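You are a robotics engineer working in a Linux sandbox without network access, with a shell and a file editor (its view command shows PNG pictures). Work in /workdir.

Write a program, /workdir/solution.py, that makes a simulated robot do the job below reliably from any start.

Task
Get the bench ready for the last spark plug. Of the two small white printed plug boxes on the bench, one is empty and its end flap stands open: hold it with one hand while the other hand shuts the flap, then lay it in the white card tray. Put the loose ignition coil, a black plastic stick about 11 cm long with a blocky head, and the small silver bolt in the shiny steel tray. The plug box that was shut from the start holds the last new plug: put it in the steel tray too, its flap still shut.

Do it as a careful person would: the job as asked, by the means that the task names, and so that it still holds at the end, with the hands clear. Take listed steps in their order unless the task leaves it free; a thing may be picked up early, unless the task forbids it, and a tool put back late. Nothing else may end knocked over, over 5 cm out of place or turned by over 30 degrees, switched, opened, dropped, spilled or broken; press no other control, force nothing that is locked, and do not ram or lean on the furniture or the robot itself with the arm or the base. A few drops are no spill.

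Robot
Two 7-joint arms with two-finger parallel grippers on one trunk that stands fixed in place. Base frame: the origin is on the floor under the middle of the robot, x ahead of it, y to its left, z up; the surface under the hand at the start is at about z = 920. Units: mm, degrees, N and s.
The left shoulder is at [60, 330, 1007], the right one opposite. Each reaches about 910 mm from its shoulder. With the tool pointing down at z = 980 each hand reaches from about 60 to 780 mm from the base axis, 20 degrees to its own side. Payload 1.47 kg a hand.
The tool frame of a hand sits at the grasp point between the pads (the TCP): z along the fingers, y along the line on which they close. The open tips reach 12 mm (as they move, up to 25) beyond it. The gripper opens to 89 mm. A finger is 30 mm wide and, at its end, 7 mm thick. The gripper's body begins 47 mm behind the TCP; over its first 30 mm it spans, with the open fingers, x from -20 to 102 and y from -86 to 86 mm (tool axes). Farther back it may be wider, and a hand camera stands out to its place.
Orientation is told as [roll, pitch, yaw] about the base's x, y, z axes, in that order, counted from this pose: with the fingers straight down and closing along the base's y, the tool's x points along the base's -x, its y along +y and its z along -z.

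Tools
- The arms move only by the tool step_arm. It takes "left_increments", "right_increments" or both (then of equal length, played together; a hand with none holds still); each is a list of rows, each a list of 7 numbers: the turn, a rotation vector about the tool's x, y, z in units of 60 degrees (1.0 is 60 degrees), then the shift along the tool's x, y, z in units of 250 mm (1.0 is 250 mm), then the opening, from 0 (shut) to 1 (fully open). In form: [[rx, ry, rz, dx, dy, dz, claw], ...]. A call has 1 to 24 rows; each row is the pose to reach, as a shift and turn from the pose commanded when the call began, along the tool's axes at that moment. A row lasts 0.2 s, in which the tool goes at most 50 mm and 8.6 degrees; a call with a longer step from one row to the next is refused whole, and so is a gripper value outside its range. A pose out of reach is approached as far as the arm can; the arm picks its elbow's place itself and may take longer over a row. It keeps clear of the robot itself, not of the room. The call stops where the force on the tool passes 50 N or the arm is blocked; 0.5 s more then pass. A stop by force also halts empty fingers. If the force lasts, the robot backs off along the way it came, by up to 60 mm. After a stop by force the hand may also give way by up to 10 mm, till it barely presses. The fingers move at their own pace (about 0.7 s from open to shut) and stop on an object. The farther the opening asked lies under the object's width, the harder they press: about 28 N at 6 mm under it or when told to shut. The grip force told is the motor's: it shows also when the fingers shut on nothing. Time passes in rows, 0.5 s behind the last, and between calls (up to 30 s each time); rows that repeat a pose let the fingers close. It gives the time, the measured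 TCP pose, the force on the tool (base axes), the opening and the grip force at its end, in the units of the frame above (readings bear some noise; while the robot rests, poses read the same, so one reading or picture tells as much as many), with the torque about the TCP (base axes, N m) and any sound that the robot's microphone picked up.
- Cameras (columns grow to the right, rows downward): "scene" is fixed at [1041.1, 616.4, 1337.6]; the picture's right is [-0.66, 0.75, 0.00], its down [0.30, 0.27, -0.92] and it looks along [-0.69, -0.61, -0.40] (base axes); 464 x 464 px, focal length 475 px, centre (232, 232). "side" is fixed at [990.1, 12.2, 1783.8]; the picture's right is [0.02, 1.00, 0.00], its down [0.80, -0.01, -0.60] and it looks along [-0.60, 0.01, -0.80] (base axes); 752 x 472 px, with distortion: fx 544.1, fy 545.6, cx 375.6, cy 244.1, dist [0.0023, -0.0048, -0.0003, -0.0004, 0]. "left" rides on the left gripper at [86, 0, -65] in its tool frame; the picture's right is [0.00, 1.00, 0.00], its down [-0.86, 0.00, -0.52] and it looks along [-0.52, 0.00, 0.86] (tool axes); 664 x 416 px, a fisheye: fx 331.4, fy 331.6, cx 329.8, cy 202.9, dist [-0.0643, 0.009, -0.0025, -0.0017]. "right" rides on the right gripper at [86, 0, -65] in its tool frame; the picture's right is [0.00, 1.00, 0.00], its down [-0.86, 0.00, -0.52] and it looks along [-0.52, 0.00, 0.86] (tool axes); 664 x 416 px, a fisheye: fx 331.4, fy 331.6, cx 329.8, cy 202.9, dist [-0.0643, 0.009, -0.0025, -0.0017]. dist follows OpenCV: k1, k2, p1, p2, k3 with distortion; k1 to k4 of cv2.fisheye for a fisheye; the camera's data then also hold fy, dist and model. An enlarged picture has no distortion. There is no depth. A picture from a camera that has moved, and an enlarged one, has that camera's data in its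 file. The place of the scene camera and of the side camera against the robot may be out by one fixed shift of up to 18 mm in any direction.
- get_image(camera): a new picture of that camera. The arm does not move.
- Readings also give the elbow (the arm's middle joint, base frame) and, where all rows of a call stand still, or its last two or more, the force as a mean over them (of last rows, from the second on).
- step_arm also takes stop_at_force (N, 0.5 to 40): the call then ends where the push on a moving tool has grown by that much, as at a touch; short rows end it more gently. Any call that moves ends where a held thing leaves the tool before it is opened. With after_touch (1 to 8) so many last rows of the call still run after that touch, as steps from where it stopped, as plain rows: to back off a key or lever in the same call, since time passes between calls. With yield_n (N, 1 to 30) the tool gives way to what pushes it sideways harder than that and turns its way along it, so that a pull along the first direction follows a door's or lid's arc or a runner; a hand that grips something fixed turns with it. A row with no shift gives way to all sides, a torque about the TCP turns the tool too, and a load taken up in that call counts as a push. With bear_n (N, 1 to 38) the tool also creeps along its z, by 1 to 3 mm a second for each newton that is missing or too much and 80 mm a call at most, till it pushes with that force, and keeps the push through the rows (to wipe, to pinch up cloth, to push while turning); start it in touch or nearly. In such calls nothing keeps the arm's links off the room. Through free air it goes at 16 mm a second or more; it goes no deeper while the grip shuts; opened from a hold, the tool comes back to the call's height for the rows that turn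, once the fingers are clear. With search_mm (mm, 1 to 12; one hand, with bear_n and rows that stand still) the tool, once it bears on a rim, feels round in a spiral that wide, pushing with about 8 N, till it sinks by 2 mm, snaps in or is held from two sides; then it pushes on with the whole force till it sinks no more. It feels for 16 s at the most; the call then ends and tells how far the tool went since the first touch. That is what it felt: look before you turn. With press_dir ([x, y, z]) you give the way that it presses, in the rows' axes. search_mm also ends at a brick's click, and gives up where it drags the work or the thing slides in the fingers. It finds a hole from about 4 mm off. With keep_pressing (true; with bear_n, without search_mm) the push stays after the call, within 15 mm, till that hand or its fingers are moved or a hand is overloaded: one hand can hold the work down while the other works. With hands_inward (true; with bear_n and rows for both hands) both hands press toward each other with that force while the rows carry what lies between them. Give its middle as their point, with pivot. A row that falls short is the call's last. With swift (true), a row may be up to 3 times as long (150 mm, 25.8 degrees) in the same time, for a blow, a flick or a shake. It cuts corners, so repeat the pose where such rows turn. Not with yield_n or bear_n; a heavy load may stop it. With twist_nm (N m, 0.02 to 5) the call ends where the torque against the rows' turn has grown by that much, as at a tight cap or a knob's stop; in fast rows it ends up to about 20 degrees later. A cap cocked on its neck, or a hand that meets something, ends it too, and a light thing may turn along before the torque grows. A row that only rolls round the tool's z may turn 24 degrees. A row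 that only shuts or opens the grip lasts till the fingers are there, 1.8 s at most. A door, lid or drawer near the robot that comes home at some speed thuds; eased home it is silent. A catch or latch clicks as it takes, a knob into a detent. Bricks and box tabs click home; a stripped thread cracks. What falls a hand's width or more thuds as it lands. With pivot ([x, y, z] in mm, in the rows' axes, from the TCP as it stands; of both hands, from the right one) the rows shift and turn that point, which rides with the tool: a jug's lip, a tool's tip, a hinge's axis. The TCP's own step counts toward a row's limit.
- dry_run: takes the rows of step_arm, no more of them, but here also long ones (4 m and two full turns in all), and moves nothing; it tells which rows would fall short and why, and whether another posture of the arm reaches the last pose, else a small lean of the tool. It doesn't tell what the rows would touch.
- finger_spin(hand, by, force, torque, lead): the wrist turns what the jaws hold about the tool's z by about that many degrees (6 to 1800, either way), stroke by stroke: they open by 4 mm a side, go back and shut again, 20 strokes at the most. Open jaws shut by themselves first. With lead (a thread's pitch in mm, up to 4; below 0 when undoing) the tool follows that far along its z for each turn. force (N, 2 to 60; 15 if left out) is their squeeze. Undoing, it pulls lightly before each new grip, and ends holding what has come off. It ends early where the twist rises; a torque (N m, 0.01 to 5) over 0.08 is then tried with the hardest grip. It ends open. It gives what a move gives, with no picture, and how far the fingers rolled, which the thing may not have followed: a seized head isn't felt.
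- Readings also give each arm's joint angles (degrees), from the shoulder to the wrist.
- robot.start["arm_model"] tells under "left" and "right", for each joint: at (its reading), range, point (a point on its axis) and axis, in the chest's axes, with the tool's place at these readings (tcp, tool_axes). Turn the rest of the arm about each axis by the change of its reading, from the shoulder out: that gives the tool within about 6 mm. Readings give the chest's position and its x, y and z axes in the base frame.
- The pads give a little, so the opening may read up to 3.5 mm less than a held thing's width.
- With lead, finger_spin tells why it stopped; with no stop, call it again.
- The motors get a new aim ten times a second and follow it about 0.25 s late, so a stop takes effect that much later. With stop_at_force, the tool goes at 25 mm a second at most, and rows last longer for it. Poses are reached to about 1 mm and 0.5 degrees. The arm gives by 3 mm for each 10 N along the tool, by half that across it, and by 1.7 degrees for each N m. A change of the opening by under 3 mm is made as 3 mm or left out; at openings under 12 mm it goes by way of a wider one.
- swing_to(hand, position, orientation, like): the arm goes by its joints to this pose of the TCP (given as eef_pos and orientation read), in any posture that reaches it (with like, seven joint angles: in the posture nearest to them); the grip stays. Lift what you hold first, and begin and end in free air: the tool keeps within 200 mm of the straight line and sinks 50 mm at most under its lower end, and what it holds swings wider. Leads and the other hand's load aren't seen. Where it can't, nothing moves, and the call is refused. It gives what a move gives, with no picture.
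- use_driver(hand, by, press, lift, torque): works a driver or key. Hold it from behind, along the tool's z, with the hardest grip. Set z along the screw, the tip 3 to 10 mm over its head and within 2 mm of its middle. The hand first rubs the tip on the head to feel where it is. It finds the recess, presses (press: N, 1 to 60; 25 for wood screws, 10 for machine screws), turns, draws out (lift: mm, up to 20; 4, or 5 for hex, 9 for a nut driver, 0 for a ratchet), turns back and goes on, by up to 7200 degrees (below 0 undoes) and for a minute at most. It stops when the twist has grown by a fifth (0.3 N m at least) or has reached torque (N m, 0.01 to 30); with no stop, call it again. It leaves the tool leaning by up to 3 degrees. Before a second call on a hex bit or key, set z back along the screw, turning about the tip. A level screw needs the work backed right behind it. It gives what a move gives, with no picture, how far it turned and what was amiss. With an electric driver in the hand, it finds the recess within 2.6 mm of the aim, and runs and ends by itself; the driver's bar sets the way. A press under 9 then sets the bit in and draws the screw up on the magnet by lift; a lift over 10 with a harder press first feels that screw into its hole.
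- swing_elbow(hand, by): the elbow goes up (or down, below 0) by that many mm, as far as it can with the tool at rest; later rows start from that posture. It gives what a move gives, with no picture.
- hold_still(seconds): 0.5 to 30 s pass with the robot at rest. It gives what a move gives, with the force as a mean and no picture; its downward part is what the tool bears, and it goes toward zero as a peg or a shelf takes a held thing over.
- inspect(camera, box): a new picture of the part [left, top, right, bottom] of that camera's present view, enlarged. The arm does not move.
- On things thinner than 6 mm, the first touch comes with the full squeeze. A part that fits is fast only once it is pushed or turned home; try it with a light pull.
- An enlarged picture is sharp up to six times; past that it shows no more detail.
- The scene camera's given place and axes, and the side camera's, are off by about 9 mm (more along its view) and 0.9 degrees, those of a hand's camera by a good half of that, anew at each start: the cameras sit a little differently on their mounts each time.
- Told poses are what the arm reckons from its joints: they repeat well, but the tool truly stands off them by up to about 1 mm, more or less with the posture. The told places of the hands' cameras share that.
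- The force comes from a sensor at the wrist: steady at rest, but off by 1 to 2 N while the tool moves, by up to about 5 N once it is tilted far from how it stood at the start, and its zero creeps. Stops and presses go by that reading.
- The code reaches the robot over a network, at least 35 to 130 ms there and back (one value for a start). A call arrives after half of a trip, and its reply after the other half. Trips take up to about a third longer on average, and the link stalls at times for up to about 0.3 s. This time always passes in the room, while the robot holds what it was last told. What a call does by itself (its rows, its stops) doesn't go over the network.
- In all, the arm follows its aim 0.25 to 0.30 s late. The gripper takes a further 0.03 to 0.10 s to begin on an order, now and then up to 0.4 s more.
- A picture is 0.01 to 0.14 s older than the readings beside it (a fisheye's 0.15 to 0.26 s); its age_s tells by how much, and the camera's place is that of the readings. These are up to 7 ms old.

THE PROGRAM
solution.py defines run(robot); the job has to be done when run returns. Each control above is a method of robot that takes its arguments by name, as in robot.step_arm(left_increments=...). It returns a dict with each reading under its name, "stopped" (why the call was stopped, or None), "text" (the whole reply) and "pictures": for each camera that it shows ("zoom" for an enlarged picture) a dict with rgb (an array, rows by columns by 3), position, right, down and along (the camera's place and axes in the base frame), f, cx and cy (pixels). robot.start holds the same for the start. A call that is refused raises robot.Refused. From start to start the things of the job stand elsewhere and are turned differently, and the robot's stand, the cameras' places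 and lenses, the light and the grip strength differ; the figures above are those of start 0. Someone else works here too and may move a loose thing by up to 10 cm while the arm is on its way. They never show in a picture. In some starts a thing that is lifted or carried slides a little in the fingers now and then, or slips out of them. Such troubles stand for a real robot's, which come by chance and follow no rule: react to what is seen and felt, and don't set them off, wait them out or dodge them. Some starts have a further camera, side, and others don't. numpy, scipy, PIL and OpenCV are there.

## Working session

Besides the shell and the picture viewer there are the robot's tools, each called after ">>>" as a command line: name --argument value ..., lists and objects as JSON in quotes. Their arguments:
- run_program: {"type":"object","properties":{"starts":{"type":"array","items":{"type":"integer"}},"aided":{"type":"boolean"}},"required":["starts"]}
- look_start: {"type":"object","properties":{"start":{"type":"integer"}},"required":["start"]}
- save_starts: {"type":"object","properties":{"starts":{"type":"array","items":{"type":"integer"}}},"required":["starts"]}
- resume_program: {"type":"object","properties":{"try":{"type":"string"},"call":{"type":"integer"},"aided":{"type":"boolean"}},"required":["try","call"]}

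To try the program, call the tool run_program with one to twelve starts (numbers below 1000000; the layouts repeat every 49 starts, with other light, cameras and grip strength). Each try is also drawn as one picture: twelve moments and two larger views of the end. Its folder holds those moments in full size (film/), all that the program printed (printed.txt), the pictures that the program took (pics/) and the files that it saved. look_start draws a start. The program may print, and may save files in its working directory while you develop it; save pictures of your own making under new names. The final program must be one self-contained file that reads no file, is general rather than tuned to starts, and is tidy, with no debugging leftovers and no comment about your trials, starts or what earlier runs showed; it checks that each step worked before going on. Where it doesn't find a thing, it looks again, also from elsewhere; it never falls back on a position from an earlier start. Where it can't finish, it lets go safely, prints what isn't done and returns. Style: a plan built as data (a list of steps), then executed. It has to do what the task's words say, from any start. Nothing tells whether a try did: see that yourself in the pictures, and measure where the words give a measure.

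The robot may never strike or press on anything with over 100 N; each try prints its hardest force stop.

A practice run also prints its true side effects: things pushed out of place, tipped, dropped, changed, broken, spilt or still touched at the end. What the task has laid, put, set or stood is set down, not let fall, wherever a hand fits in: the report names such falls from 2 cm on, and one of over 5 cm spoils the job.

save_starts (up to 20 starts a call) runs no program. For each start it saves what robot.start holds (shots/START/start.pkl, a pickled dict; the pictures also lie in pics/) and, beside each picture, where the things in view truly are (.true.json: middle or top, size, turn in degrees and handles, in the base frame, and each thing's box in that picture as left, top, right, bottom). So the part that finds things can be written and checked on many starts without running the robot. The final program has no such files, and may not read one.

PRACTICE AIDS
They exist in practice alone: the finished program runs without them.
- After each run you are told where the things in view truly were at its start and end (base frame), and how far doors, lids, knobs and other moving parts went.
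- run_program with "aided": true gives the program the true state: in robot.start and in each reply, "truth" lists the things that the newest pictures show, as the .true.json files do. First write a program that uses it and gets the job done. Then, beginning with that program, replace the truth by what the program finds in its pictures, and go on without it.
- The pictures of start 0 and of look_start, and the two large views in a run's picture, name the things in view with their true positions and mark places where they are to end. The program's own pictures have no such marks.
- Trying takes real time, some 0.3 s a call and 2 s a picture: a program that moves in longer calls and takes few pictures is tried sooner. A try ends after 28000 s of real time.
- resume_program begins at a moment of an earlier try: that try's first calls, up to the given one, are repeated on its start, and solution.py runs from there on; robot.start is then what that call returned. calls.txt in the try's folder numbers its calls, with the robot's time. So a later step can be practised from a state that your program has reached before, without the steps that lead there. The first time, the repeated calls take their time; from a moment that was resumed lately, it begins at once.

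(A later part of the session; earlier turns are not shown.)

```bash
cd /workdir; cat src/40_arm.py src/50_plan.py
```

```text
# ---------------------------------------------------------------- the arms

FULL_GAP = 89.0
CARRY_HEIGHT = BENCH + 45
LOOKOUT_HEIGHT = BENCH + 150
WRIST_BEHIND, WRIST_ASIDE, STRETCH = 247.0, 76.0, 638.0


def hovering(pose, gap, load=np.empty((0, 3)), way=None):
    """A pose, drawn back along the fingers or along a way till the hand and a load's points are at carrying height."""
    way = pose[:3, 2] if way is None else way
    lowest = placed(pose, np.r_[hand_points(gap), load])[:, 2].min()
    return shifted(pose, way * (CARRY_HEIGHT - lowest) / way[2])


class Link:
    """The robot's controls, and the newest of each reading."""

    def __init__(self, robot):
        self.robot, self.readings, self.clicks = robot, robot.start, 0

    def call(self, control, **arguments):
        try:
            reply = getattr(self.robot, control)(**arguments)
        except self.robot.Refused as refusal:
            raise Trouble(f"the robot refused {control} ({refusal})") from None
        self.readings = {**self.readings, **reply}
        self.clicks += "click" in str(reply.get("heard"))
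        return reply


class Arm:
    """One arm: its geometry, its moves, its camera and what it holds."""

    def __init__(self, link, name):
        self.link, self.name, self.side = link, name, 1 if name == "left" else -1
        model = link.readings["arm_model"][name]
        chest = frame(link.readings["chest position"], np.array(link.readings["chest axes"]).T)
        self.zero = np.array(model["at"])
        self.limits = np.array(model["range"])
        self.points = placed(chest, model["point"])
        self.axes = unit(np.array(model["axis"]) @ chest[:3, :3].T)
        self.tool = chest @ frame(model["tcp"], Rotation.from_matrix(np.transpose(model["tool_axes"])).as_matrix())
        self.shoulder = self.points[0]
        self.rest = frame((330, 500 * self.side, BENCH + 300), facing(30 * self.side))
        self.mount_error = np.eye(4)
        self.asked = FULL_GAP
        self.load = self.held = self.released = None
        self.trusted = False
        self.dazzled = self.view().is_dazzled()

    def read(self, name):
        return self.link.readings[f"{self.name}_{name}"]

    @property
    def pose(self):
        axes = Rotation.from_euler("xyz", self.read("orientation"), degrees=True).as_matrix() @ facing(180)
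        return frame(self.read("eef_pos"), axes)

    def outward(self, point):
        return unit((point - self.shoulder) * (1, 1, 0))

    def overreach(self, pose):
        """By how much the wrist would be too far from the shoulder."""
        outward, along = self.outward(pose[:3, 3]), pose[:3, 2]
        wrist = pose[:3, 3] - WRIST_BEHIND * along - WRIST_ASIDE * unit(outward - along * (outward @ along))
        return np.linalg.norm(wrist - self.shoulder) - STRETCH

    def forward(self, joints):
        """The tool's pose at these joint angles, and a point and the axis of each joint."""
        moved, points, axes = np.eye(4), [], []
        for point, axis, angle in zip(self.points, self.axes, joints - self.zero):
            points.append(placed(moved, point))
            axes.append(moved[:3, :3] @ axis)
            spin = turn(axis, angle)
            moved = moved @ frame(point - spin @ point, spin)
        return moved @ self.tool, np.array(points), np.array(axes)

    def posture(self, pose):
        """Joint angles well within their ranges that reach a pose with the elbow up, or None."""
        if self.overreach(pose) > 0:
            return None
        joints = np.array([heading(self.outward(pose[:3, 3])) * self.axes[0, 2], 10, 0, 80, 0, 80, 0])
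        now, _, axes = self.forward(joints)
        joints[6] = axes[6, 2] * (heading(pose[:3, 0]) - heading(now[:3, 0]))
        untwist = np.array([0, 0, 0.03, 0, 0.015, 0, 0]) ** 2
        for _ in range(40):
            now, points, axes = self.forward(joints)
            error = np.r_[pose[:3, 3] - now[:3, 3], 5 * rotvec(pose[:3, :3] @ now[:3, :3].T)]
            slopes = np.r_[np.radians(np.cross(axes, now[:3, 3] - points)).T, 5 * axes.T]
            damping = np.diag(untwist + 1e-3 + 5e-5 * min(error @ error, 1e4))
            step = np.linalg.solve(slopes.T @ slopes + damping, slopes.T @ error - untwist * joints)
            joints = joints + step * min(1, 20 / np.abs(step).max())
            if np.linalg.norm(error) < 0.3:
                break
        joints[6] = (joints[6] + 180) % 360 - 180
        within = (joints > self.limits[:, 0] + 12) & (joints < self.limits[:, 1] - 12)
        return joints if np.linalg.norm(error) < 1 and within.all() and abs(joints[2]) < 40 else None

    def required_posture(self, pose):
        joints = self.posture(pose)
        if joints is None:
            raise Trouble(f"the {self.name} hand cannot reach {pose[:3, 3].round()}")
        return joints

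    def strain(self, pose):
        """A cost that grows near the ends of the arm's reach and of the wrist's turn."""
        joints = self.posture(pose)
        if joints is None:
            return np.inf
        return 6 * ramp(abs(joints[6]), 110, 165) + 2 * ramp(self.overreach(pose), -15, 0) + 0.005 * abs(joints[6])

    def lookout(self, point, axes, height=LOOKOUT_HEIGHT):
        """A pose that points at a place from a height, as near to these axes as the arm can take."""
        tangent = np.cross(self.outward(point), Z)
        for yaw, tilt in product((0, 15, -15, 45, -45, 180), range(0, 50, 5)):
            turned = turn(tangent, tilt) @ turn(Z, yaw) @ axes
            pose = frame(point + turned[:, 2] * (height - point[2]) / turned[2, 2], turned)
            if turned[2, 2] < -0.5 and self.posture(pose) is not None:
                return pose
        raise Trouble(f"the {self.name} hand cannot look at {point.round()}")

    def load_points(self):
        """Points that stand for the load, in the tool frame; one that may have slid hangs lower."""
        points = placed(self.held, self.load.shape.body) if self.load else np.empty((0, 3))
        return points if self.trusted else np.r_[points, points + 25 * Z]

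    def above(self, pose, way=None):
        """Where the hand, as it is now, hovers over a pose."""
        return hovering(pose, self.load.width if self.load else round(self.asked), self.load_points(), way)

    def play(self, path, gaps=None, feel=None, **guard):
        """Moves through poses; with feel, only till the push on the tool grows by that much. Tells if it touched."""
        gaps = np.broadcast_to(self.asked if gaps is None else gaps, len(path))
        guard.update({"stop_at_force": feel} if feel else {})
        for first in range(0, len(path), 20):
            base = inverse(self.pose)
            rows = [np.r_[rotvec((base @ pose)[:3, :3]) / 60, (base @ pose)[:3, 3] / 250, gap / FULL_GAP].tolist()
                    for pose, gap in zip(path[first:first + 20], gaps[first:])]
            stopped = self.link.call("step_arm", **{f"{self.name}_increments": rows}, **guard)["stopped"]
            self.asked = float(gaps[first + len(rows) - 1])
            self.check_load()
            if stopped and not feel:
                raise Trouble(f"the {self.name} arm stopped ({stopped})")
            if stopped:
                return True
        return False

    def glide(self, pose, gap=None, stride=40.0):
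        self.play(line(self.pose, pose, stride), gap)
        self.check_arrival(pose)

    def set_gap(self, gap):
        if gap != self.asked:
            self.play([self.pose], gap)

    def carry(self, goal):
        """Goes to a pose no lower than the carrying height, turning the way round that the wrist allows."""
        if difference(self.pose, goal) < 25:
            return self.glide(goal)
        start, joints = self.pose, self.required_posture(goal)
        yaws = [heading(self.forward(on_way)[0][:3, 0]) for on_way in np.linspace(self.read("joint angles"), joints, 9)]
        yaw = np.diff(np.unwrap(yaws, period=360)).sum()
        unturned = frame(goal[:3, 3], turn(Z, -yaw) @ goal[:3, :3])
        count = int(max(np.linalg.norm(goal[:3, 3] - start[:3, 3]) / 30, (abs(yaw) + angle_between(start, unturned)) / 7))
        outline, path = np.r_[hand_points(round(self.asked)), self.load_points()], [start]
        for share in np.arange(1, count + 1) / (count + 1):
            pose = between(start, unturned, share)
            pose[:3, :3] = turn(Z, share * yaw) @ pose[:3, :3]
            pose[2, 3] += max(CARRY_HEIGHT - placed(pose, outline)[:, 2].min(), 0)
            pose[:3, 3] -= 1.1 * max(self.overreach(pose), 0) * self.outward(pose[:3, 3])
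            path += line(path[-1], pose, 45)
        self.play(path[1:] + line(path[-1], goal, 45))
        self.check_arrival(goal)

    def rise(self):
        """Draws the hand back along its fingers, and up to where it can swing freely."""
        pose = self.pose
        if pose[2, 3] < LOOKOUT_HEIGHT - 15:
            hover = max(self.above(pose), pose, key=lambda p: p[2, 3])
            below = hover[:3, 3] + hover[:3, 2] * (BENCH + 12 - hover[2, 3]) / hover[2, 2]
            self.play(line(pose, hover, 20) + line(hover, self.lookout(below, hover[:3, :3])))

    def swing(self, goal):
        """Takes the empty hand through free air to a pose, and the arm into its best posture there."""
        if difference(self.pose, goal) < 3:
            return
        self.rise()
        joints = self.required_posture(goal)
        angles = Rotation.from_matrix(goal[:3, :3] @ facing(180)).as_euler("xyz", degrees=True)
        try:
            self.link.call("swing_to", hand=self.name, position=goal[:3, 3].tolist(), orientation=angles.tolist(),
                           like=joints.tolist())
        except Trouble:
            self.carry(goal)
        self.check_arrival(goal)

    def park(self):
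        self.swing(self.rest)

    def view(self):
        """The newest picture of this hand's camera."""
        return View(self.link.readings["pictures"][self.name], self.pose, self.read("finger_gap"), self.mount_error)

    def look(self):
        self.link.call("hold_still", seconds=0.5)
        self.link.call("get_image", camera=self.name)
        self.check_load()
        return self.view()

    def check_arrival(self, goal):
        if difference(self.pose, goal) > 12:
            raise Trouble(f"the {self.name} hand fell short of {goal[:3, 3].round()}")

    def check_load(self):
        """Notices when the fingers have shut on nothing."""
        if self.load and self.read("finger_gap") < self.asked + 1.5:
            self.let_go(dropped=True)
            raise Trouble(f"the {self.released.name} is not between the fingers")

    def let_go(self, dropped=False):
        """Notes that the load should now lie under where it was held."""
        thing = self.load
        thing.pose = levelled(self.pose @ self.held, BENCH + thing.shape.rest)
        thing.fell_at = thing.pose if dropped else None
        self.released, self.load, self.held = thing, None, None


# ---------------------------------------------------------------- choosing grasps and places

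TIP_CLEARANCE = 2.0
RELEASE_PLAY = 6.0
TALLEST = BENCH + 33
TRAY_FLOOR = 3.5


@dataclass(eq=False)
class Thing:
    """Something of the job, and what is known of it.

    It is `width` wide at its `holds` (places along it, the best first) and is gripped with the opening `squeeze`.
    In a tray, the point `anchor` on its axis is best put at `berth` (x, y and yaw), or at a mirror image of that.
    `detour` is the cost of laying it on the bench to take it anew. A tray's floor ends `wall` inside its outline.
    `fell_at` is where it last left the fingers, unless it was set down; `misses` counts the grips that failed.
    """
    name: str
    shapes: tuple
    width: float = 0.0
    squeeze: float = 0.0
    holds: tuple = ()
    anchor: float = 0.0
    berth: tuple = (0.0, 0.0, 0.0)
    detour: float = 13.0
    wall: float = 0.0
    shape: Shape = None
    pose: np.ndarray = None
    confirmed: bool = False
    fell_at: np.ndarray = None
    misses: int = 0
    contents: list = field(default_factory=list)

    def depth(self, points):
        """How far inside its outline points of the base frame lie."""
        return self.shape.depth(placed(inverse(self.pose), points))

    @property
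    def body(self):
        return placed(self.pose, self.shape.body)

    def floor_room(self, points, *ignored):
        """How far points lie from a tray's walls and from the things in it."""
        return np.min([self.depth(points) - self.wall]
                      + [-thing.depth(points) for thing in self.contents if thing not in ignored], 0)

    def has_room_for(self, thing):
        """Whether a thing over this tray's floor can lie there, rather than on the rim or on another large thing."""
        small = [content for content in self.contents if content.shape.small]
        return thing.shape.small or self.floor_room(thing.body, thing, *small).min() > -6


@dataclass(eq=False)
class Grasp:
    """A way to take a thing. Lean stays in the hold; roll and skew only serve to get at the thing."""
    thing: Thing
    along: float
    flip: float
    lean: float
    roll: float
    skew: float
    play: float
    arm: Arm = None

    @property
    def opening(self):
        skew = np.radians(abs(self.skew))
        return round((self.thing.width + 30 * np.sin(skew)) / np.cos(skew) + self.play)

    def pose(self, gap):
        """The tool's pose at an opening: pointing at the hold, with the finger tips just clear of the ground."""
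        axes = self.thing.pose[:3, :3] @ turn(Z, self.skew) @ turn(X, self.roll) @ facing(self.flip, self.lean)
        lowest = (hand_points(gap)[hand_points(gap)[:, 2] > 0] @ axes[2]).min()
        back = (TIP_CLEARANCE - self.thing.shape.rest - lowest) / axes[2, 2]
        return frame(placed(self.thing.pose, self.along * X) + back * axes[:, 2], axes)

    def held(self):
        """The thing's pose in the tool frame, once the fingers have squared it up."""
        hold = placed(inverse(self.pose(self.thing.width)), placed(self.thing.pose, self.along * X))
        return frame(hold, facing(self.flip, self.lean).T) @ frame(-self.along * X)

    def hover(self):
        return hovering(self.pose(self.opening), self.opening)

    def awkwardness(self):
        return (1.5 * self.thing.holds.index(self.along) + 0.15 * abs(self.lean) + 0.3 * abs(self.roll)
                + 0.012 * self.roll ** 2 + 0.25 * abs(self.skew) + 0.6 * (16 - self.play))

    def crowding(self, room):
        """A cost for how near the hand comes to other things, to the bench and to wider parts of this thing."""
        thing = self.thing
        hand = placed(self.pose(self.opening), hand_points(self.opening))
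        shut = placed(inverse(self.held()), hand_points(thing.width))
        if hand[:, 2].min() < BENCH or thing.shape.depth(shut[shut[:, 2] < thing.shape.top]).max() > 1.5:
            return np.inf
        body = placed(self.pose(thing.width) @ self.held(), thing.shape.body) if self.skew else hand[:0]
        return 3.0 * max(6 - room.at(np.r_[hand[hand[:, 2] < TALLEST], body]).min(), 0)


def best_grasp(arms, thing, room, onward):
    """The grasp that costs least, together with what `onward` asks for going on from its hold."""
    rolls = (0, 8, -8) if thing.shape.small else (0, 8, -8, 16, -16, 24, -24)
    options = [Grasp(thing, *choice) for choice in product(
        thing.holds, (0, 180), (0, 10, 20, 30, -10), rolls, (0, 20, -20, 40, -40), (16, 9))]
    best, least, onward_costs = None, np.inf, {}
    for grasp in sorted(options, key=Grasp.awkwardness):
        if grasp.awkwardness() >= least:
            break
        crowding = None
        for arm in arms:
            grasp.arm = arm
            hover, hold = grasp.hover(), (arm, grasp.along, grasp.flip, grasp.lean)
            if arm.overreach(hover) > 0 or grasp.awkwardness() + onward_costs.get(hold, 0) >= least:
                continue
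            if hold not in onward_costs:
                onward_costs[hold] = min(onward(arm, grasp.held()), thing.detour + 0.05 * abs(grasp.along))
            crowding = grasp.crowding(room) if crowding is None else crowding
            way = difference(arm.pose, hover)
            cost = (grasp.awkwardness() + onward_costs[hold] + crowding + min(0.1 * way, 2) + 0.003 * way
                    + 6 * arm.dazzled)
            if cost < least and (cost := cost + arm.strain(hover)) < least:
                best, least = copy(grasp), cost
    if best is None:
        raise Trouble(f"no hand can take the {thing.name} where it lies")
    return best


def way_out(thing, room):
    """The shift along the ground that brings a thing into the freest room."""
    def freedom(shift):
        return (np.mean([np.minimum(room.at(thing.body + share * shift), 20) for share in (0.5, 1, 1)])
                - 0.02 * np.linalg.norm(shift))

    return max((length * turn(Z, yaw)[:, 0] for length, yaw in product((20, 35, 50, 65), range(0, 360, 15))),
               key=freedom)


class Site:
    """The places at which a thing could be laid on a floor, each with a cost, and the room around them."""

    def __init__(self, thing, floor, room, spots, yaws, dislike, wanted):
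        self.thing, self.floor, self.room, self.wanted = thing, floor, room, wanted
        self.choices = []
        for yaw in yaws:
            turned = lying(0, 0, thing.shape.rest, yaw)
            costs = dislike(spots, yaw) + self.crowding(spots, placed(turned, thing.shape.body[::2]))
            kept = np.argsort(costs)[:300]
            self.choices.append((turned, spots[kept], costs[kept]))
        self.least = min(costs[0] for _, _, costs in self.choices)

    @classmethod
    def in_tray(cls, thing, tray):
        """Things go to their berths, mirrored so as to match the first thing that was put in."""
        sheet = Sheet.around((0, 0), tray.shape.reach + 40, 1.5)
        points = sheet.points(0.0)
        room = Room(sheet, tray.floor_room(placed(tray.pose, points), thing))
        mirrors = list(product((1, -1), (1, -1)))
        for first in tray.contents[:1]:
            mirrors = [np.sign(placed(inverse(tray.pose) @ first.pose, first.anchor * X)[:2] * first.berth[:2])]

        def dislike(spots, yaw):
            anchors = (spots + thing.anchor * turn(Z, yaw)[:, 0])[:, None, :2]
            return (0.5 * np.linalg.norm(anchors - np.multiply(mirrors, thing.berth[:2]), axis=-1).min(1)
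                    + 5 * abs(np.sin(np.radians(yaw - thing.berth[2]))))

        spots = points.reshape(-1, 3)
        return cls(thing, shifted(tray.pose, TRAY_FLOOR * Z), room, spots[tray.shape.depth(spots) > 12],
                   range(0, 360, 90), dislike, 5.0)

    @classmethod
    def on_bench(cls, thing, room, giver, taker, shunned):
        """Free places that both arms reach with ease, near the giver's hand and with the thing's end to the taker."""
        spots = block((300, 650), (-500, 500), (0, 0), 12)
        for arm in (giver, taker):
            spots = spots[np.abs(np.linalg.norm((spots - arm.shoulder)[:, :2], axis=1) - 450) < 170]
        for pose in shunned:
            spots = spots[np.linalg.norm((spots - pose[:3, 3])[:, :2], axis=1) > 80]

        def dislike(spots, yaw):
            return (0.01 * np.linalg.norm((spots - giver.pose[:3, 3])[:, :2], axis=1)
                    + 2 * (1 + taker.outward(spots) @ turn(Z, yaw)[:, 0]))

        return cls(thing, frame(BENCH * Z), room, spots, range(0, 360, 30), dislike, 22.0)

    def crowding(self, spots, points, allowance=0.0):
        shortfall = np.maximum(self.wanted - allowance - self.room.at(spots[:, None] + points).min(1), 0)
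        return (5 * shortfall + 4 * shortfall ** 2) / self.wanted ** 1.5 * 2

    def best(self, arm, held):
        """The cost and the tool's pose of the best place for an arm that holds the thing this way."""
        gap, options = self.thing.width, []
        for turned, spots, costs in self.choices:
            hand = placed(turned @ inverse(held), hand_points(gap))
            low = hand[hand[:, 2] < max(TALLEST - BENCH, hand[:, 2].min() + 5)]
            costs = costs - self.least + self.crowding(spots, low, 2.0)
            options.append((costs.min(), self.floor @ shifted(turned, spots[costs.argmin()]) @ inverse(held)))
        best, least = None, np.inf
        for cost, pose in sorted(options, key=lambda option: option[0]):
            hover = hovering(pose, gap, placed(held, self.thing.shape.body), Z)
            cost += min(0.03 * angle_between(arm.pose, hover), 1.5) if arm.load else 0
            if cost < least and (cost := cost + 2 * arm.strain(hover)) < least:
                best, least = pose, cost
        return least, best


def flap_work_pose(arm, held):
    """Where an arm holds a box for the other hand to shut its flap: midway, with the flap end raised a little."""
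    pose = lying(470, 35 * arm.side, 0, -90 * arm.side) @ frame(axes=turn(Y, -15)) @ inverse(held)
    return hovering(pose, BOX_WIDTH, placed(held, SHUT_BOX.body), Z)


def frees_flap(held):
    """Whether a hold keeps the hand and its camera well away from a box's flap end."""
    hand = placed(inverse(held), hand_points(BOX_WIDTH))
    return held[0, 0] < 0 and (hand[:, 0] - 0.3 * hand[:, 2]).max() < 24


def finger_edge_at(point, yaw=0.0, lean=-30.0):
    """The pose, in a box's frame, that has the edge of the shut finger tips at a point."""
    return frame(point, facing(yaw, lean)) @ frame((15, 0, -tip_reach(0)))


def flap_watch_pose(holder):
    """Where, in a held box's frame, the other hand's camera sees the flap end from the side."""
    return finger_edge_at(HINGE + (40, 20 * holder.side, 45), 60 * holder.side, -20)


def clear_flap_work_pose(holder, pusher, room):
    """The holder's pose for the flap, shifted to over bare bench as far as both arms allow; None if they do not."""
    midway, shifts = flap_work_pose(holder, holder.held), block((-60, 120), (-180, 180), (0, 0), 20)
    clearances = room.at(shifts[:, None] + placed(midway @ holder.held, OPEN_BOX.body)).min(1)
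    for shift in shifts[np.argsort(np.maximum(40 - clearances, 0) + 0.1 * np.linalg.norm(shifts, axis=1))]:
        work = shifted(midway, shift)
        pushes = [work @ holder.held @ pose for pose in (flap_watch_pose(holder), finger_edge_at(HINGE - 20 * Z))]
        if holder.posture(work) is not None and all(pusher.strain(pose) < 4 for pose in pushes):
            return work
    return None
```

```bash
cd /workdir; cat src/60_job.py src/70_run.py
```

```text
# ---------------------------------------------------------------- what is known of the bench

SURVEY = [((540, 300), 90, 0), ((400, 220), 0, 28), ((660, 220), 0, 30), ((520, 170), -100, 0), ((370, 140), 90, 0)]
MOST_SURVEYS = 6
WANDER = 130.0


class Bench:
    """The things of the job, where they lie, and the views that show the room between them."""

    def __init__(self, arms):
        self.arms = arms
        self.things = {thing.name: thing for thing in (
            Thing("steel tray", (STEEL_TRAY,), wall=3.5),
            Thing("card tray", (CARD_TRAY,), wall=2.0),
            Thing("empty box", (OPEN_BOX,), BOX_WIDTH, 20, (-28, -35, -20, -8, 5, 20)),
            Thing("full box", (SHUT_BOX,), BOX_WIDTH, 19, (0, 10, -10, 20, -20, 30, -30), 0, (15, 21, 0)),
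            Thing("coil", COILS, 21, 14, (3, 10, 16), -30, (-42, -23, 0)),
            Thing("bolt", (BOLT,), 12, 0, (-4, -12, 2), 0, (-48, 29, 90)))}
        self.backdrop, self.later_views, self.outline = [], [], None
        self.disproved = []

    def lying_things(self):
        loads = [arm.load for arm in self.arms]
        return [thing for thing in self.things.values() if thing.pose is not None and thing not in loads]

    def trays_near(self, thing, pose, distance=0.0):
        return [tray for tray in self.lying_things()
                if tray.wall and not thing.wall and tray.depth(pose[:3, 3]) > -distance]

    def may_lie(self, thing, pose, tray=None):
        """Whether a place is on the bench, within reach and not that of another thing, but for a tray."""
        point = pose[:3, 3]
        return (cv2.pointPolygonTest(self.outline, WORK_AREA.cells(point).tolist(), True) > 5
                and min(np.linalg.norm(arm.shoulder - point) for arm in self.arms) < 920
                and (tray is None or tray.depth(point) > 12 - 0.3 * (thing.shape.reach - 15))
                and all(other.depth(point) < -3 for other in self.lying_things()
                        if other not in (thing, tray, *thing.contents)))

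    def leave_out(self, views, things):
        for thing in things:
            views = [view.without(thing.body, 5.0) for view in views]
        return views

    def was_bare(self, thing, pose):
        """Whether the backdrop shows nothing but wood where a thing would lie."""
        return colour_evidence(clutter, best_views(self.backdrop, pose[:3, 3]), pose, thing.shape.inner) < 0.4

    def take_survey(self, views):
        """Finds what is missing. Views in which all things of the job can be left out are kept as a backdrop."""
        self.outline = bench_outline(views)
        for thing in self.things.values():
            if thing.pose is None:
                self.identify(thing, views)
        if not any(thing.confirmed and thing.pose is None for thing in self.things.values()):
            self.backdrop, self.later_views = self.leave_out(views, self.lying_things()), []

    def identify(self, thing, views):
        """Picks a thing out in a survey, for a close look to confirm.

        A thing that was confirmed and has then gone missing cannot be what has lain elsewhere all along.
        """
        def allowed(pose):
            if thing.confirmed and not thing.wall:
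                return self.may_lie(thing, pose) and self.was_bare(thing, pose)
            return self.may_lie(thing, pose) and all(apart(pose, p) > 15 for t, p in self.disproved if t is thing)

        def rank(sighting):
            return 0.0006 * max(np.linalg.norm(sighting.pose[:2, 3]) - 750, 0) - sighting.merit

        shapes = BOXES if thing.shapes[0] in BOXES else thing.shapes
        for sighting in sorted(search(shapes, views, WORK_AREA, 5, allowed), key=rank):
            shape = true_shape(sighting, views)
            if shape in thing.shapes and sighting.merit > shape.least - (0.06 if thing.wall else 0.12):
                thing.confirmed |= bool(thing.wall)
                return self.note(thing, shape, sighting.pose)

    def turned_up(self, thing, views):
        """Sightings of a thing, near its place, on wood that the backdrop shows bare."""
        views = self.leave_out(views, [other for other in self.lying_things() if other not in (thing, *thing.contents)])
        sheet = Sheet.around(thing.pose[:3, 3], WANDER + thing.shape.reach, 1.2 if thing.shape.small else 2.0)
        sightings = search(thing.shapes, views, sheet, 3,
                           lambda pose: self.may_lie(thing, pose) and self.was_bare(thing, pose))
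        return [sighting for sighting in sightings if sighting.fair and self.was_bare(thing, sighting.pose)]

    def spot(self, thing, views):
        """Finds a thing in new views, where it was or on the wood near there. Tells whether it did.

        What was laid in a tray may be lost in the glare; it counts as there unless it clearly shows outside.
        """
        on_wood = not self.trays_near(thing, thing.pose)
        expected = levelled(thing.pose, BENCH + TRAY_FLOOR * (not on_wood) + thing.shape.rest)
        still, sightings = fit(thing.shape, views, expected, (6, 6, 7), on_wood=on_wood), self.turned_up(thing, views)
        if any(thing in tray.contents for tray in self.things.values()):
            sightings = ([sighting for sighting in sightings if sighting.sure and sighting.match > 0.55]
                         or [judge(thing.shape, views, expected, on_wood)])
        elif on_wood and (still.sure or thing.confirmed and still.in_view and still.match > 0.6):
            sightings.append(still)
        elif not thing.confirmed:
            sightings = [sighting for sighting in sightings if sighting.sure]
        if sightings:
            best = max(sightings, key=lambda s: s.match - 0.0005 * apart(s.pose, expected))
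            self.note(thing, best.shape, best.pose)
            thing.confirmed = True
        return bool(sightings)

    def spot_in_trays(self, thing, views):
        """Finds a thing in a tray or on its rim, where it must be if it fell there. Tells whether it did."""
        last, leeway = (thing.pose, -10) if thing.fell_at is None else (thing.fell_at, 25)
        sightings, floor = [], BENCH + TRAY_FLOOR
        for tray in self.trays_near(thing, last, 40):
            found = search(thing.shapes, self.leave_out(views, [c for c in tray.contents if c is not thing]),
                           Sheet.around(tray.pose[:3, 3], 130, 1.5), 5,
                           lambda pose: self.may_lie(thing, pose, tray), floor)
            sightings += [sighting for sighting in found if sighting.sure]
        for tray in self.trays_near(thing, last, leeway):
            inward = unit(tray.pose[:3, 3] - last[:3, 3]) * max(22 - tray.depth(last[:3, 3]), 0)
            inside = levelled(shifted(last, inward), floor + thing.shape.rest)
            sightings.append(fit(thing.shape, views, inside, (12, 12, 15), on_wood=False))
        if sightings:
            best = max(sightings, key=lambda s: s.merit - 0.002 * apart(s.pose, last))
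            self.note(thing, best.shape, best.pose)
        return bool(sightings)

    def note(self, thing, shape, pose):
        """Takes a pose for a thing's place. A tray takes its contents along; a thing may be in a tray."""
        if thing.pose is not None and (thing.wall or shape is SHUT_BOX):
            pose = pose @ lying(0, 0, 0, 180 * (angle_between(pose, thing.pose) > 90))
        for content in thing.contents:
            content.pose = pose @ inverse(thing.pose) @ content.pose
        thing.shape, thing.pose = shape, pose
        self.unlist(thing)
        for tray in self.trays_near(thing, pose):
            if tray.has_room_for(thing):
                tray.contents.append(thing)

    def unlist(self, thing):
        for tray in self.things.values():
            tray.contents = [content for content in tray.contents if content is not thing]

    def forget(self, thing):
        self.disproved = self.disproved[-3:] + [(thing, thing.pose)] * (not thing.wall)
        self.unlist(thing)
        thing.pose, thing.contents = None, []

    def room_around(self, thing):
        return self.room(Sheet.around(thing.pose[:3, 3], 150, 1.5), thing)

    def room(self, sheet, thing):
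        """The free room on the bench and in the trays, but for one thing."""
        views = self.leave_out(self.backdrop + self.later_views, [thing] * (thing in self.lying_things()))
        room, points = Room.seen(views, sheet), sheet.points(BENCH)
        for other in self.lying_things():
            near = np.linalg.norm(points - other.pose[:3, 3], axis=-1) < other.shape.reach + 40
            if other in self.trays_near(thing, thing.pose):
                room.distances[near] = other.floor_room(points[near], thing)
            elif other is not thing:
                room.distances[near] = np.minimum(room.distances[near], -other.depth(points[near]))
        return room


# ---------------------------------------------------------------- the skills

class Job:
    """The skills that the plan calls on, and the goals that they reach."""

    def __init__(self, robot):
        self.link = Link(robot)
        self.right, self.left = self.arms = [Arm(self.link, name) for name in HANDS]
        self.bench = Bench(self.arms)
        self.first_views = {arm: arm.view() for arm in self.arms}
        self.surveys, self.missed, self.flap_clicked, self.reviewed = 0, None, False, False

    def other(self, arm):
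        return self.left if arm is self.right else self.right

    def eye(self, arm):
        """The arm whose camera serves an arm: its own, unless that alone is dazzled."""
        return self.other(arm) if arm.dazzled and not self.other(arm).dazzled else arm

    def nearest_arm(self, thing):
        return min(self.arms, key=lambda arm: np.linalg.norm(arm.shoulder - thing.pose[:3, 3]))

    def holder(self, thing):
        return next((arm for arm in self.arms if arm.load is thing), None)

    # ------------------------------------------------------------ looking

    def visit(self, arm, pose):
        """Takes an empty hand, wide open, to a pose in free air, with the other arm out of its way."""
        self.other(arm).park()
        arm.rise()
        arm.set_gap(FULL_GAP)
        arm.swing(pose)

    def survey(self):
        """Looks over the whole bench with both hands, each time from other places, and finds what is missing."""
        self.recover()
        views = {arm: [] for arm in self.arms}
        offset = 30 * np.array([np.sin(2 * self.surveys), np.sin(3 * self.surveys)])
        self.surveys += 1
        for near, (place, yaw, lean) in product((self.left, self.right), SURVEY):
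            arm, point = self.eye(near), np.r_[(place + offset) * (1, near.side), BENCH]
            pose = frame(point + 300 * Z, facing(yaw * near.side, lean))
            if arm is not near:
                pose = arm.lookout(point, facing(heading(arm.outward(point)) + 180 * (yaw == 0)), BENCH + 280)
            if arm.posture(pose) is not None:
                self.visit(arm, pose)
                views[arm].append(arm.look())
        while self.first_views:
            arm, first = self.first_views.popitem()
            arm.mount_error = calibrate(views[arm] + [first], arm.mount_error)
        self.bench.take_survey(views[self.left] + views[self.right])

    def know(self, *things):
        for thing in things:
            if thing.pose is None and self.surveys < MOST_SURVEYS:
                self.survey()
            if thing.pose is None:
                raise Trouble(f"the {thing.name} is not to be seen on the bench")

    def look(self, arm):
        """A new view of the bench, without what the hand holds."""
        view = arm.look()
        if arm.load:
            return view.without(placed(arm.pose, arm.load_points()), 5.0)
        if arm.pose[2, 3] > LOOKOUT_HEIGHT - 20:
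            self.bench.later_views = self.bench.later_views[-1:] + [view]
        return view

    def sight(self, arm, thing):
        """Makes sure of where a thing is; if need be from higher up and from other sides, once the hand is empty."""
        point, views = thing.pose[:3, 3], []
        arm, yaws = self.eye(arm), (None if self.eye(arm) is arm else 30, 0, 75, -75)
        for yaw in yaws:
            if yaw is not None:
                axes = facing(heading(arm.outward(point)) + yaw)
                self.visit(arm, arm.lookout(point + 60 * axes[:, 0], axes, BENCH + 240))
            views.append(self.look(arm))
            for tray in self.bench.trays_near(thing, thing.pose, 40):
                self.bench.spot(tray, views[-1:])
            if self.bench.spot(thing, views[-1:]):
                return views[-1]
            if arm.load:
                arm.trusted, self.missed = False, thing
                raise Trouble(f"the {thing.name} is not where it was")
        if not (self.bench.spot(thing, views[1:]) or self.bench.spot_in_trays(thing, views[1:])):
            self.bench.forget(thing)
            raise Trouble(f"the {thing.name} is no longer where it was")
        return views[-1]

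    def confirm(self, arm, thing):
        """Takes a last look at a thing before the hand goes down, if its own camera is of use."""
        before = thing.pose
        if self.eye(arm) is arm:
            self.sight(arm, thing)
        if difference(before, thing.pose) > 20:
            raise Trouble(f"the {thing.name} is no longer where it was")

    def follow_up(self, arm):
        """Raises an empty hand, and sees where what it last held has come to lie."""
        arm.rise()
        thing, arm.released = arm.released, None
        if thing:
            arm.set_gap(FULL_GAP)
            self.sight(arm, thing)

    # ------------------------------------------------------------ taking and laying

    def approach(self, thing, onward):
        """Chooses a grasp, and brings its hand to where it looks down on the thing."""
        grasp = best_grasp(self.arms, thing, self.bench.room_around(thing), onward)
        arm = grasp.arm
        lookout = arm.lookout(placed(thing.pose, grasp.along * X), grasp.hover()[:3, :3])
        if difference(arm.pose, lookout) > 40 or arm.asked < FULL_GAP:
            self.visit(arm, lookout)
        return grasp

    def take(self, thing, onward):
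        """Picks a thing up, looking at it anew on the way, with the hold that serves best for what follows."""
        self.sight(self.approach(thing, onward).arm, thing)
        grasp, room = self.approach(thing, onward), self.bench.room_around(thing)
        if grasp.crowding(room) + 10 * thing.misses > 25 or room.at(thing.body).min() < -2:
            self.draw_clear(grasp.arm, thing, way_out(thing, room))
            raise Trouble(f"the {thing.name} had first to be drawn clear of what lies by it")
        grasp.arm.glide(grasp.hover(), grasp.opening)
        self.confirm(grasp.arm, thing)
        grasp.arm.set_gap(grasp.opening)
        thing.misses += 1
        self.grip(grasp)
        thing.misses = 0
        return grasp.arm

    def draw_clear(self, arm, thing, shift):
        """Presses the shut finger tips lightly on a thing and slides it along."""
        top = placed(thing.pose, thing.shape.top * Z) + 10 * unit(shift)
        high = arm.lookout(top, facing(heading(shift)), BENCH + 110)
        low = frame(top - (tip_reach(0) - 6) * high[:3, 2], high[:3, :3])
        arm.set_gap(0)
        arm.carry(high)
        arm.released, thing.misses = thing, 0
        if arm.play(line(high, low, 2.5), feel=3):
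            arm.play(line(arm.pose, shifted(arm.pose, shift), 4), bear_n=6)
            self.bench.note(thing, thing.shape, shifted(thing.pose, shift))
        self.follow_up(arm)

    def grip(self, grasp):
        arm, thing, hover, low = grasp.arm, grasp.thing, grasp.hover(), grasp.pose(grasp.opening)
        if difference(arm.pose, hover) > 6:
            arm.carry(hover)
        touched = arm.play(line(arm.pose, hover, 4) + line(hover, low, 4.5), feel=7)
        if touched and arm.pose[2, 3] > low[2, 3] + 3:
            raise Trouble(f"the fingers met something above the {thing.name}")
        raised = (arm.pose[2, 3] - low[2, 3] + 1.5) * Z * touched
        gaps = np.arange(thing.width + 2, grasp.opening - 2, 4)[::-1].tolist()
        arm.play([shifted(grasp.pose(gap), raised) for gap in gaps], gaps)
        arm.set_gap(thing.squeeze)
        self.bench.unlist(thing)
        self.reviewed = False
        arm.load, arm.held, arm.trusted = thing, grasp.held(), True
        arm.check_load()
        if arm.read("finger_gap") > thing.width + 2.5:
            arm.let_go()
            arm.set_gap(grasp.opening)
            raise Trouble(f"the fingers hold something wider than the {thing.name}")
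        arm.glide(arm.above(arm.pose), stride=12)

    def set_down(self, arm, pose, leeway=16.0):
        """Lowers the load till it touches, at most the leeway too high; lets it go and sees where it lies."""
        thing, hover, near, beyond = arm.load, arm.above(pose, Z), shifted(pose, 8 * Z), shifted(pose, -9 * Z)
        if difference(arm.pose, hover) > 3:
            arm.carry(hover)
        touched = arm.play(line(arm.pose, near, 3.5) + line(near, beyond, 1.4), feel=4)
        if arm.pose[2, 3] > pose[2, 3] + leeway:
            arm.trusted = False
            arm.glide(hover, stride=12)
            raise Trouble(f"the {thing.name} met something on its way down")
        rest = shifted(arm.pose, 0.5 * Z * touched)
        arm.let_go()
        self.bench.note(thing, thing.shape, thing.pose)
        arm.play([rest] * 3, thing.width + RELEASE_PLAY)
        arm.glide(hover, stride=10)
        self.follow_up(arm)

    def put_aside(self, arm, taker):
        """Lays the load on a free part of the bench, from where an arm can take it anew; failing that, straight down."""
        thing, shunned = arm.load, []
        thing.detour *= 3
        self.other(arm).park()
        for _ in range(3):
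            cost, pose = Site.on_bench(thing, self.bench.room(WORK_AREA, thing), arm, taker, shunned).best(arm, arm.held)
            if cost == np.inf:
                break
            shunned.append(pose @ arm.held)
            try:
                return self.set_down(arm, pose)
            except Trouble:
                if not arm.load:
                    raise
        lowest = placed(arm.pose, arm.load_points())[:, 2].min()
        self.set_down(arm, shifted(arm.pose, (BENCH - lowest) * Z), np.inf)

    def recover(self, *kept):
        """Brings empty hands up into free air, and lays down what is not needed or not held as was thought."""
        for arm in self.arms:
            if not arm.load:
                self.follow_up(arm)
        for arm in self.arms:
            if arm.load and not (arm.load in kept and arm.trusted):
                self.put_aside(arm, arm)
        missed, self.missed = self.missed, None
        if missed:
            self.sight(self.nearest_arm(missed), missed)

    # ------------------------------------------------------------ the steps of the plan

    def put(self, thing, tray):
        """Puts a thing in a tray, or on the bench nearer to it if no one hold reaches both."""
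        self.know(thing, tray)
        site = Site.in_tray(thing, tray)
        arm = self.holder(thing) or self.take(thing, lambda arm, held: site.best(arm, held)[0])
        cost, pose = Site.in_tray(thing, tray).best(arm, arm.held)
        if cost > thing.detour + 3:
            return self.put_aside(arm, self.nearest_arm(tray))
        self.other(arm).park()
        place = inverse(tray.pose) @ pose @ arm.held
        arm.carry(arm.above(pose, Z))
        self.confirm(arm, tray)
        self.set_down(arm, tray.pose @ place @ inverse(arm.held))

    def shut_flap(self, box, tray):
        """One hand holds the box by its far end while the other folds the flap down and presses it home."""
        def onward(arm, held):
            return arm.strain(flap_work_pose(arm, held)) + site.best(arm, held)[0] if frees_flap(held) else np.inf

        self.know(box, tray)
        site = Site.in_tray(box, tray)
        holder = self.holder(box) or self.take(box, onward)
        pusher = self.other(holder)
        work = clear_flap_work_pose(holder, pusher, self.bench.room(WORK_AREA, box))
        if work is None or not frees_flap(holder.held):
            return self.put_aside(holder, holder)
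        pusher.park()
        holder.carry(work)
        pusher.set_gap(0)
        pusher.swing(holder.pose @ holder.held @ flap_watch_pose(holder))
        if not pusher.dazzled:
            self.measure_hold(holder, self.watch(holder, pusher))
        clicks = self.link.clicks
        self.fold(holder, pusher)
        self.flap_clicked |= self.link.clicks > clicks
        view, pose = self.watch(holder, pusher), holder.pose @ holder.held
        pusher.park()
        ajar = not self.flap_clicked and flap_evidence([view], pose, range(30, 101, 10)) > 0.4
        if ajar or mouth_evidence(view, pose) > 0.5:
            holder.trusted = False
            raise Trouble("the flap still stands open")
        box.shapes, box.shape = (SHUT_BOX,), SHUT_BOX

    def measure_hold(self, holder, view):
        """Corrects the pose of the box between the fingers, if a view shows that it has slid."""
        shape, pose = holder.load.shape, holder.pose @ holder.held
        sighting = fit(shape, [view], pose, (14, 8, 15), HELD_FREEDOMS, on_wood=False)
        if sighting.match > max(judge(shape, [view], pose, False).match + 0.03, 0.55):
            holder.held = inverse(holder.pose) @ sighting.pose

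    def watch(self, holder, pusher):
        """The pusher's view of the held box, without the hand that holds it."""
        view = pusher.look()
        holder.check_load()
        for spans in jaw_blocks(BOX_WIDTH):
            view = view.without(placed(holder.pose, block(*spans, 15)), 1.0)
        return view

    def fold(self, holder, pusher):
        """Sweeps the shut finger tips round the hinge, presses the flap home and backs off."""
        box, watch_pose = holder.pose @ holder.held, pusher.pose
        arc = [box @ finger_edge_at(on_flap(angle, 17)) for angle in range(170, 19, -15)]
        ready = box @ finger_edge_at(HINGE + (15, 0, 40))
        pusher.glide(ready)
        holder.check_load()
        try:
            if not pusher.play(line(pusher.pose, arc[0], 5) + arc[1:], feel=8):
                pusher.play(line(pusher.pose, box @ finger_edge_at(HINGE - (6, 0, 17)), 1.2), feel=5)
        finally:
            back = shifted(pusher.pose, 25 * box[:3, 0])
            clear = box @ finger_edge_at(HINGE + (45, 0, 45))
            pusher.play(line(pusher.pose, back, 10) + line(back, clear) + line(clear, watch_pose))

    def review(self, *trays):
        """Looks into the trays once more; what has got out of one is noted where it lies."""
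        self.know(*trays)
        for tray in trays:
            arm = self.eye(self.nearest_arm(tray))
            self.visit(arm, arm.lookout(tray.pose[:3, 3], facing(heading(arm.outward(tray.pose[:3, 3])) + 90 * arm.side)))
            view = self.sight(arm, tray)
            for thing in list(tray.contents):
                self.bench.spot(thing, [view])
        self.reviewed = True

    def clear_hands(self):
        for arm in self.arms:
            arm.park()

    # ------------------------------------------------------------ their goals

    def has_surveyed(self):
        return self.bench.outline is not None

    def flap_is_shut(self, box, _tray):
        return box.shape is SHUT_BOX

    def lies_in(self, thing, tray):
        return thing in tray.contents

    def is_laid_in(self, thing, tray):
        """Lies in the tray at the place chosen for it, so as to leave room for what follows."""
        return thing in tray.contents and thing.fell_at is None

    def has_reviewed(self, *_trays):
        return self.reviewed

    def hands_are_clear(self):
        return all(not arm.load and difference(arm.pose, arm.rest) < 12 for arm in self.arms)


# ---------------------------------------------------------------- the plan

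@dataclass(frozen=True)
class Step:
    """A skill, the goal that it is to reach, and the things that both concern."""
    words: str
    skill: callable
    goal: callable
    names: tuple = ()

    def things(self, job):
        return [job.bench.things[name] for name in self.names]

    def is_done(self, job):
        return self.goal(job, *self.things(job))

    def attempt(self, job):
        try:
            job.recover(*self.things(job))
            if not self.is_done(job):
                self.skill(job, *self.things(job))
        except (Trouble, ValueError, LookupError, cv2.error) as trouble:
            print(f"Trying to {self.words}: {trouble}.")


PLAN = [
    Step("look over the bench", Job.survey, Job.has_surveyed),
    Step("shut the flap of the empty box", Job.shut_flap, Job.flap_is_shut, ("empty box", "card tray")),
    Step("lay the empty box in the card tray", Job.put, Job.lies_in, ("empty box", "card tray")),
    Step("put the coil in the steel tray", Job.put, Job.is_laid_in, ("coil", "steel tray")),
    Step("put the bolt in the steel tray", Job.put, Job.lies_in, ("bolt", "steel tray")),
    Step("put the full box in the steel tray", Job.put, Job.lies_in, ("full box", "steel tray")),
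    Step("look into the trays once more", Job.review, Job.has_reviewed, ("steel tray", "card tray")),
    Step("take the hands clear", Job.clear_hands, Job.hands_are_clear),
]
ATTEMPTS = 10


def run(robot):
    """Always works at the first step whose goal is not reached, so a step that comes undone is done again."""
    job, attempts = Job(robot), Counter()
    while step := next((step for step in PLAN if attempts[step] < ATTEMPTS and not step.is_done(job)), None):
        attempts[step] += 1
        step.attempt(job)
    undone = [step.words for step in PLAN if not step.is_done(job)]
    print("Not done: " + "; ".join(undone) + "." if undone else "The bench is ready.")
```

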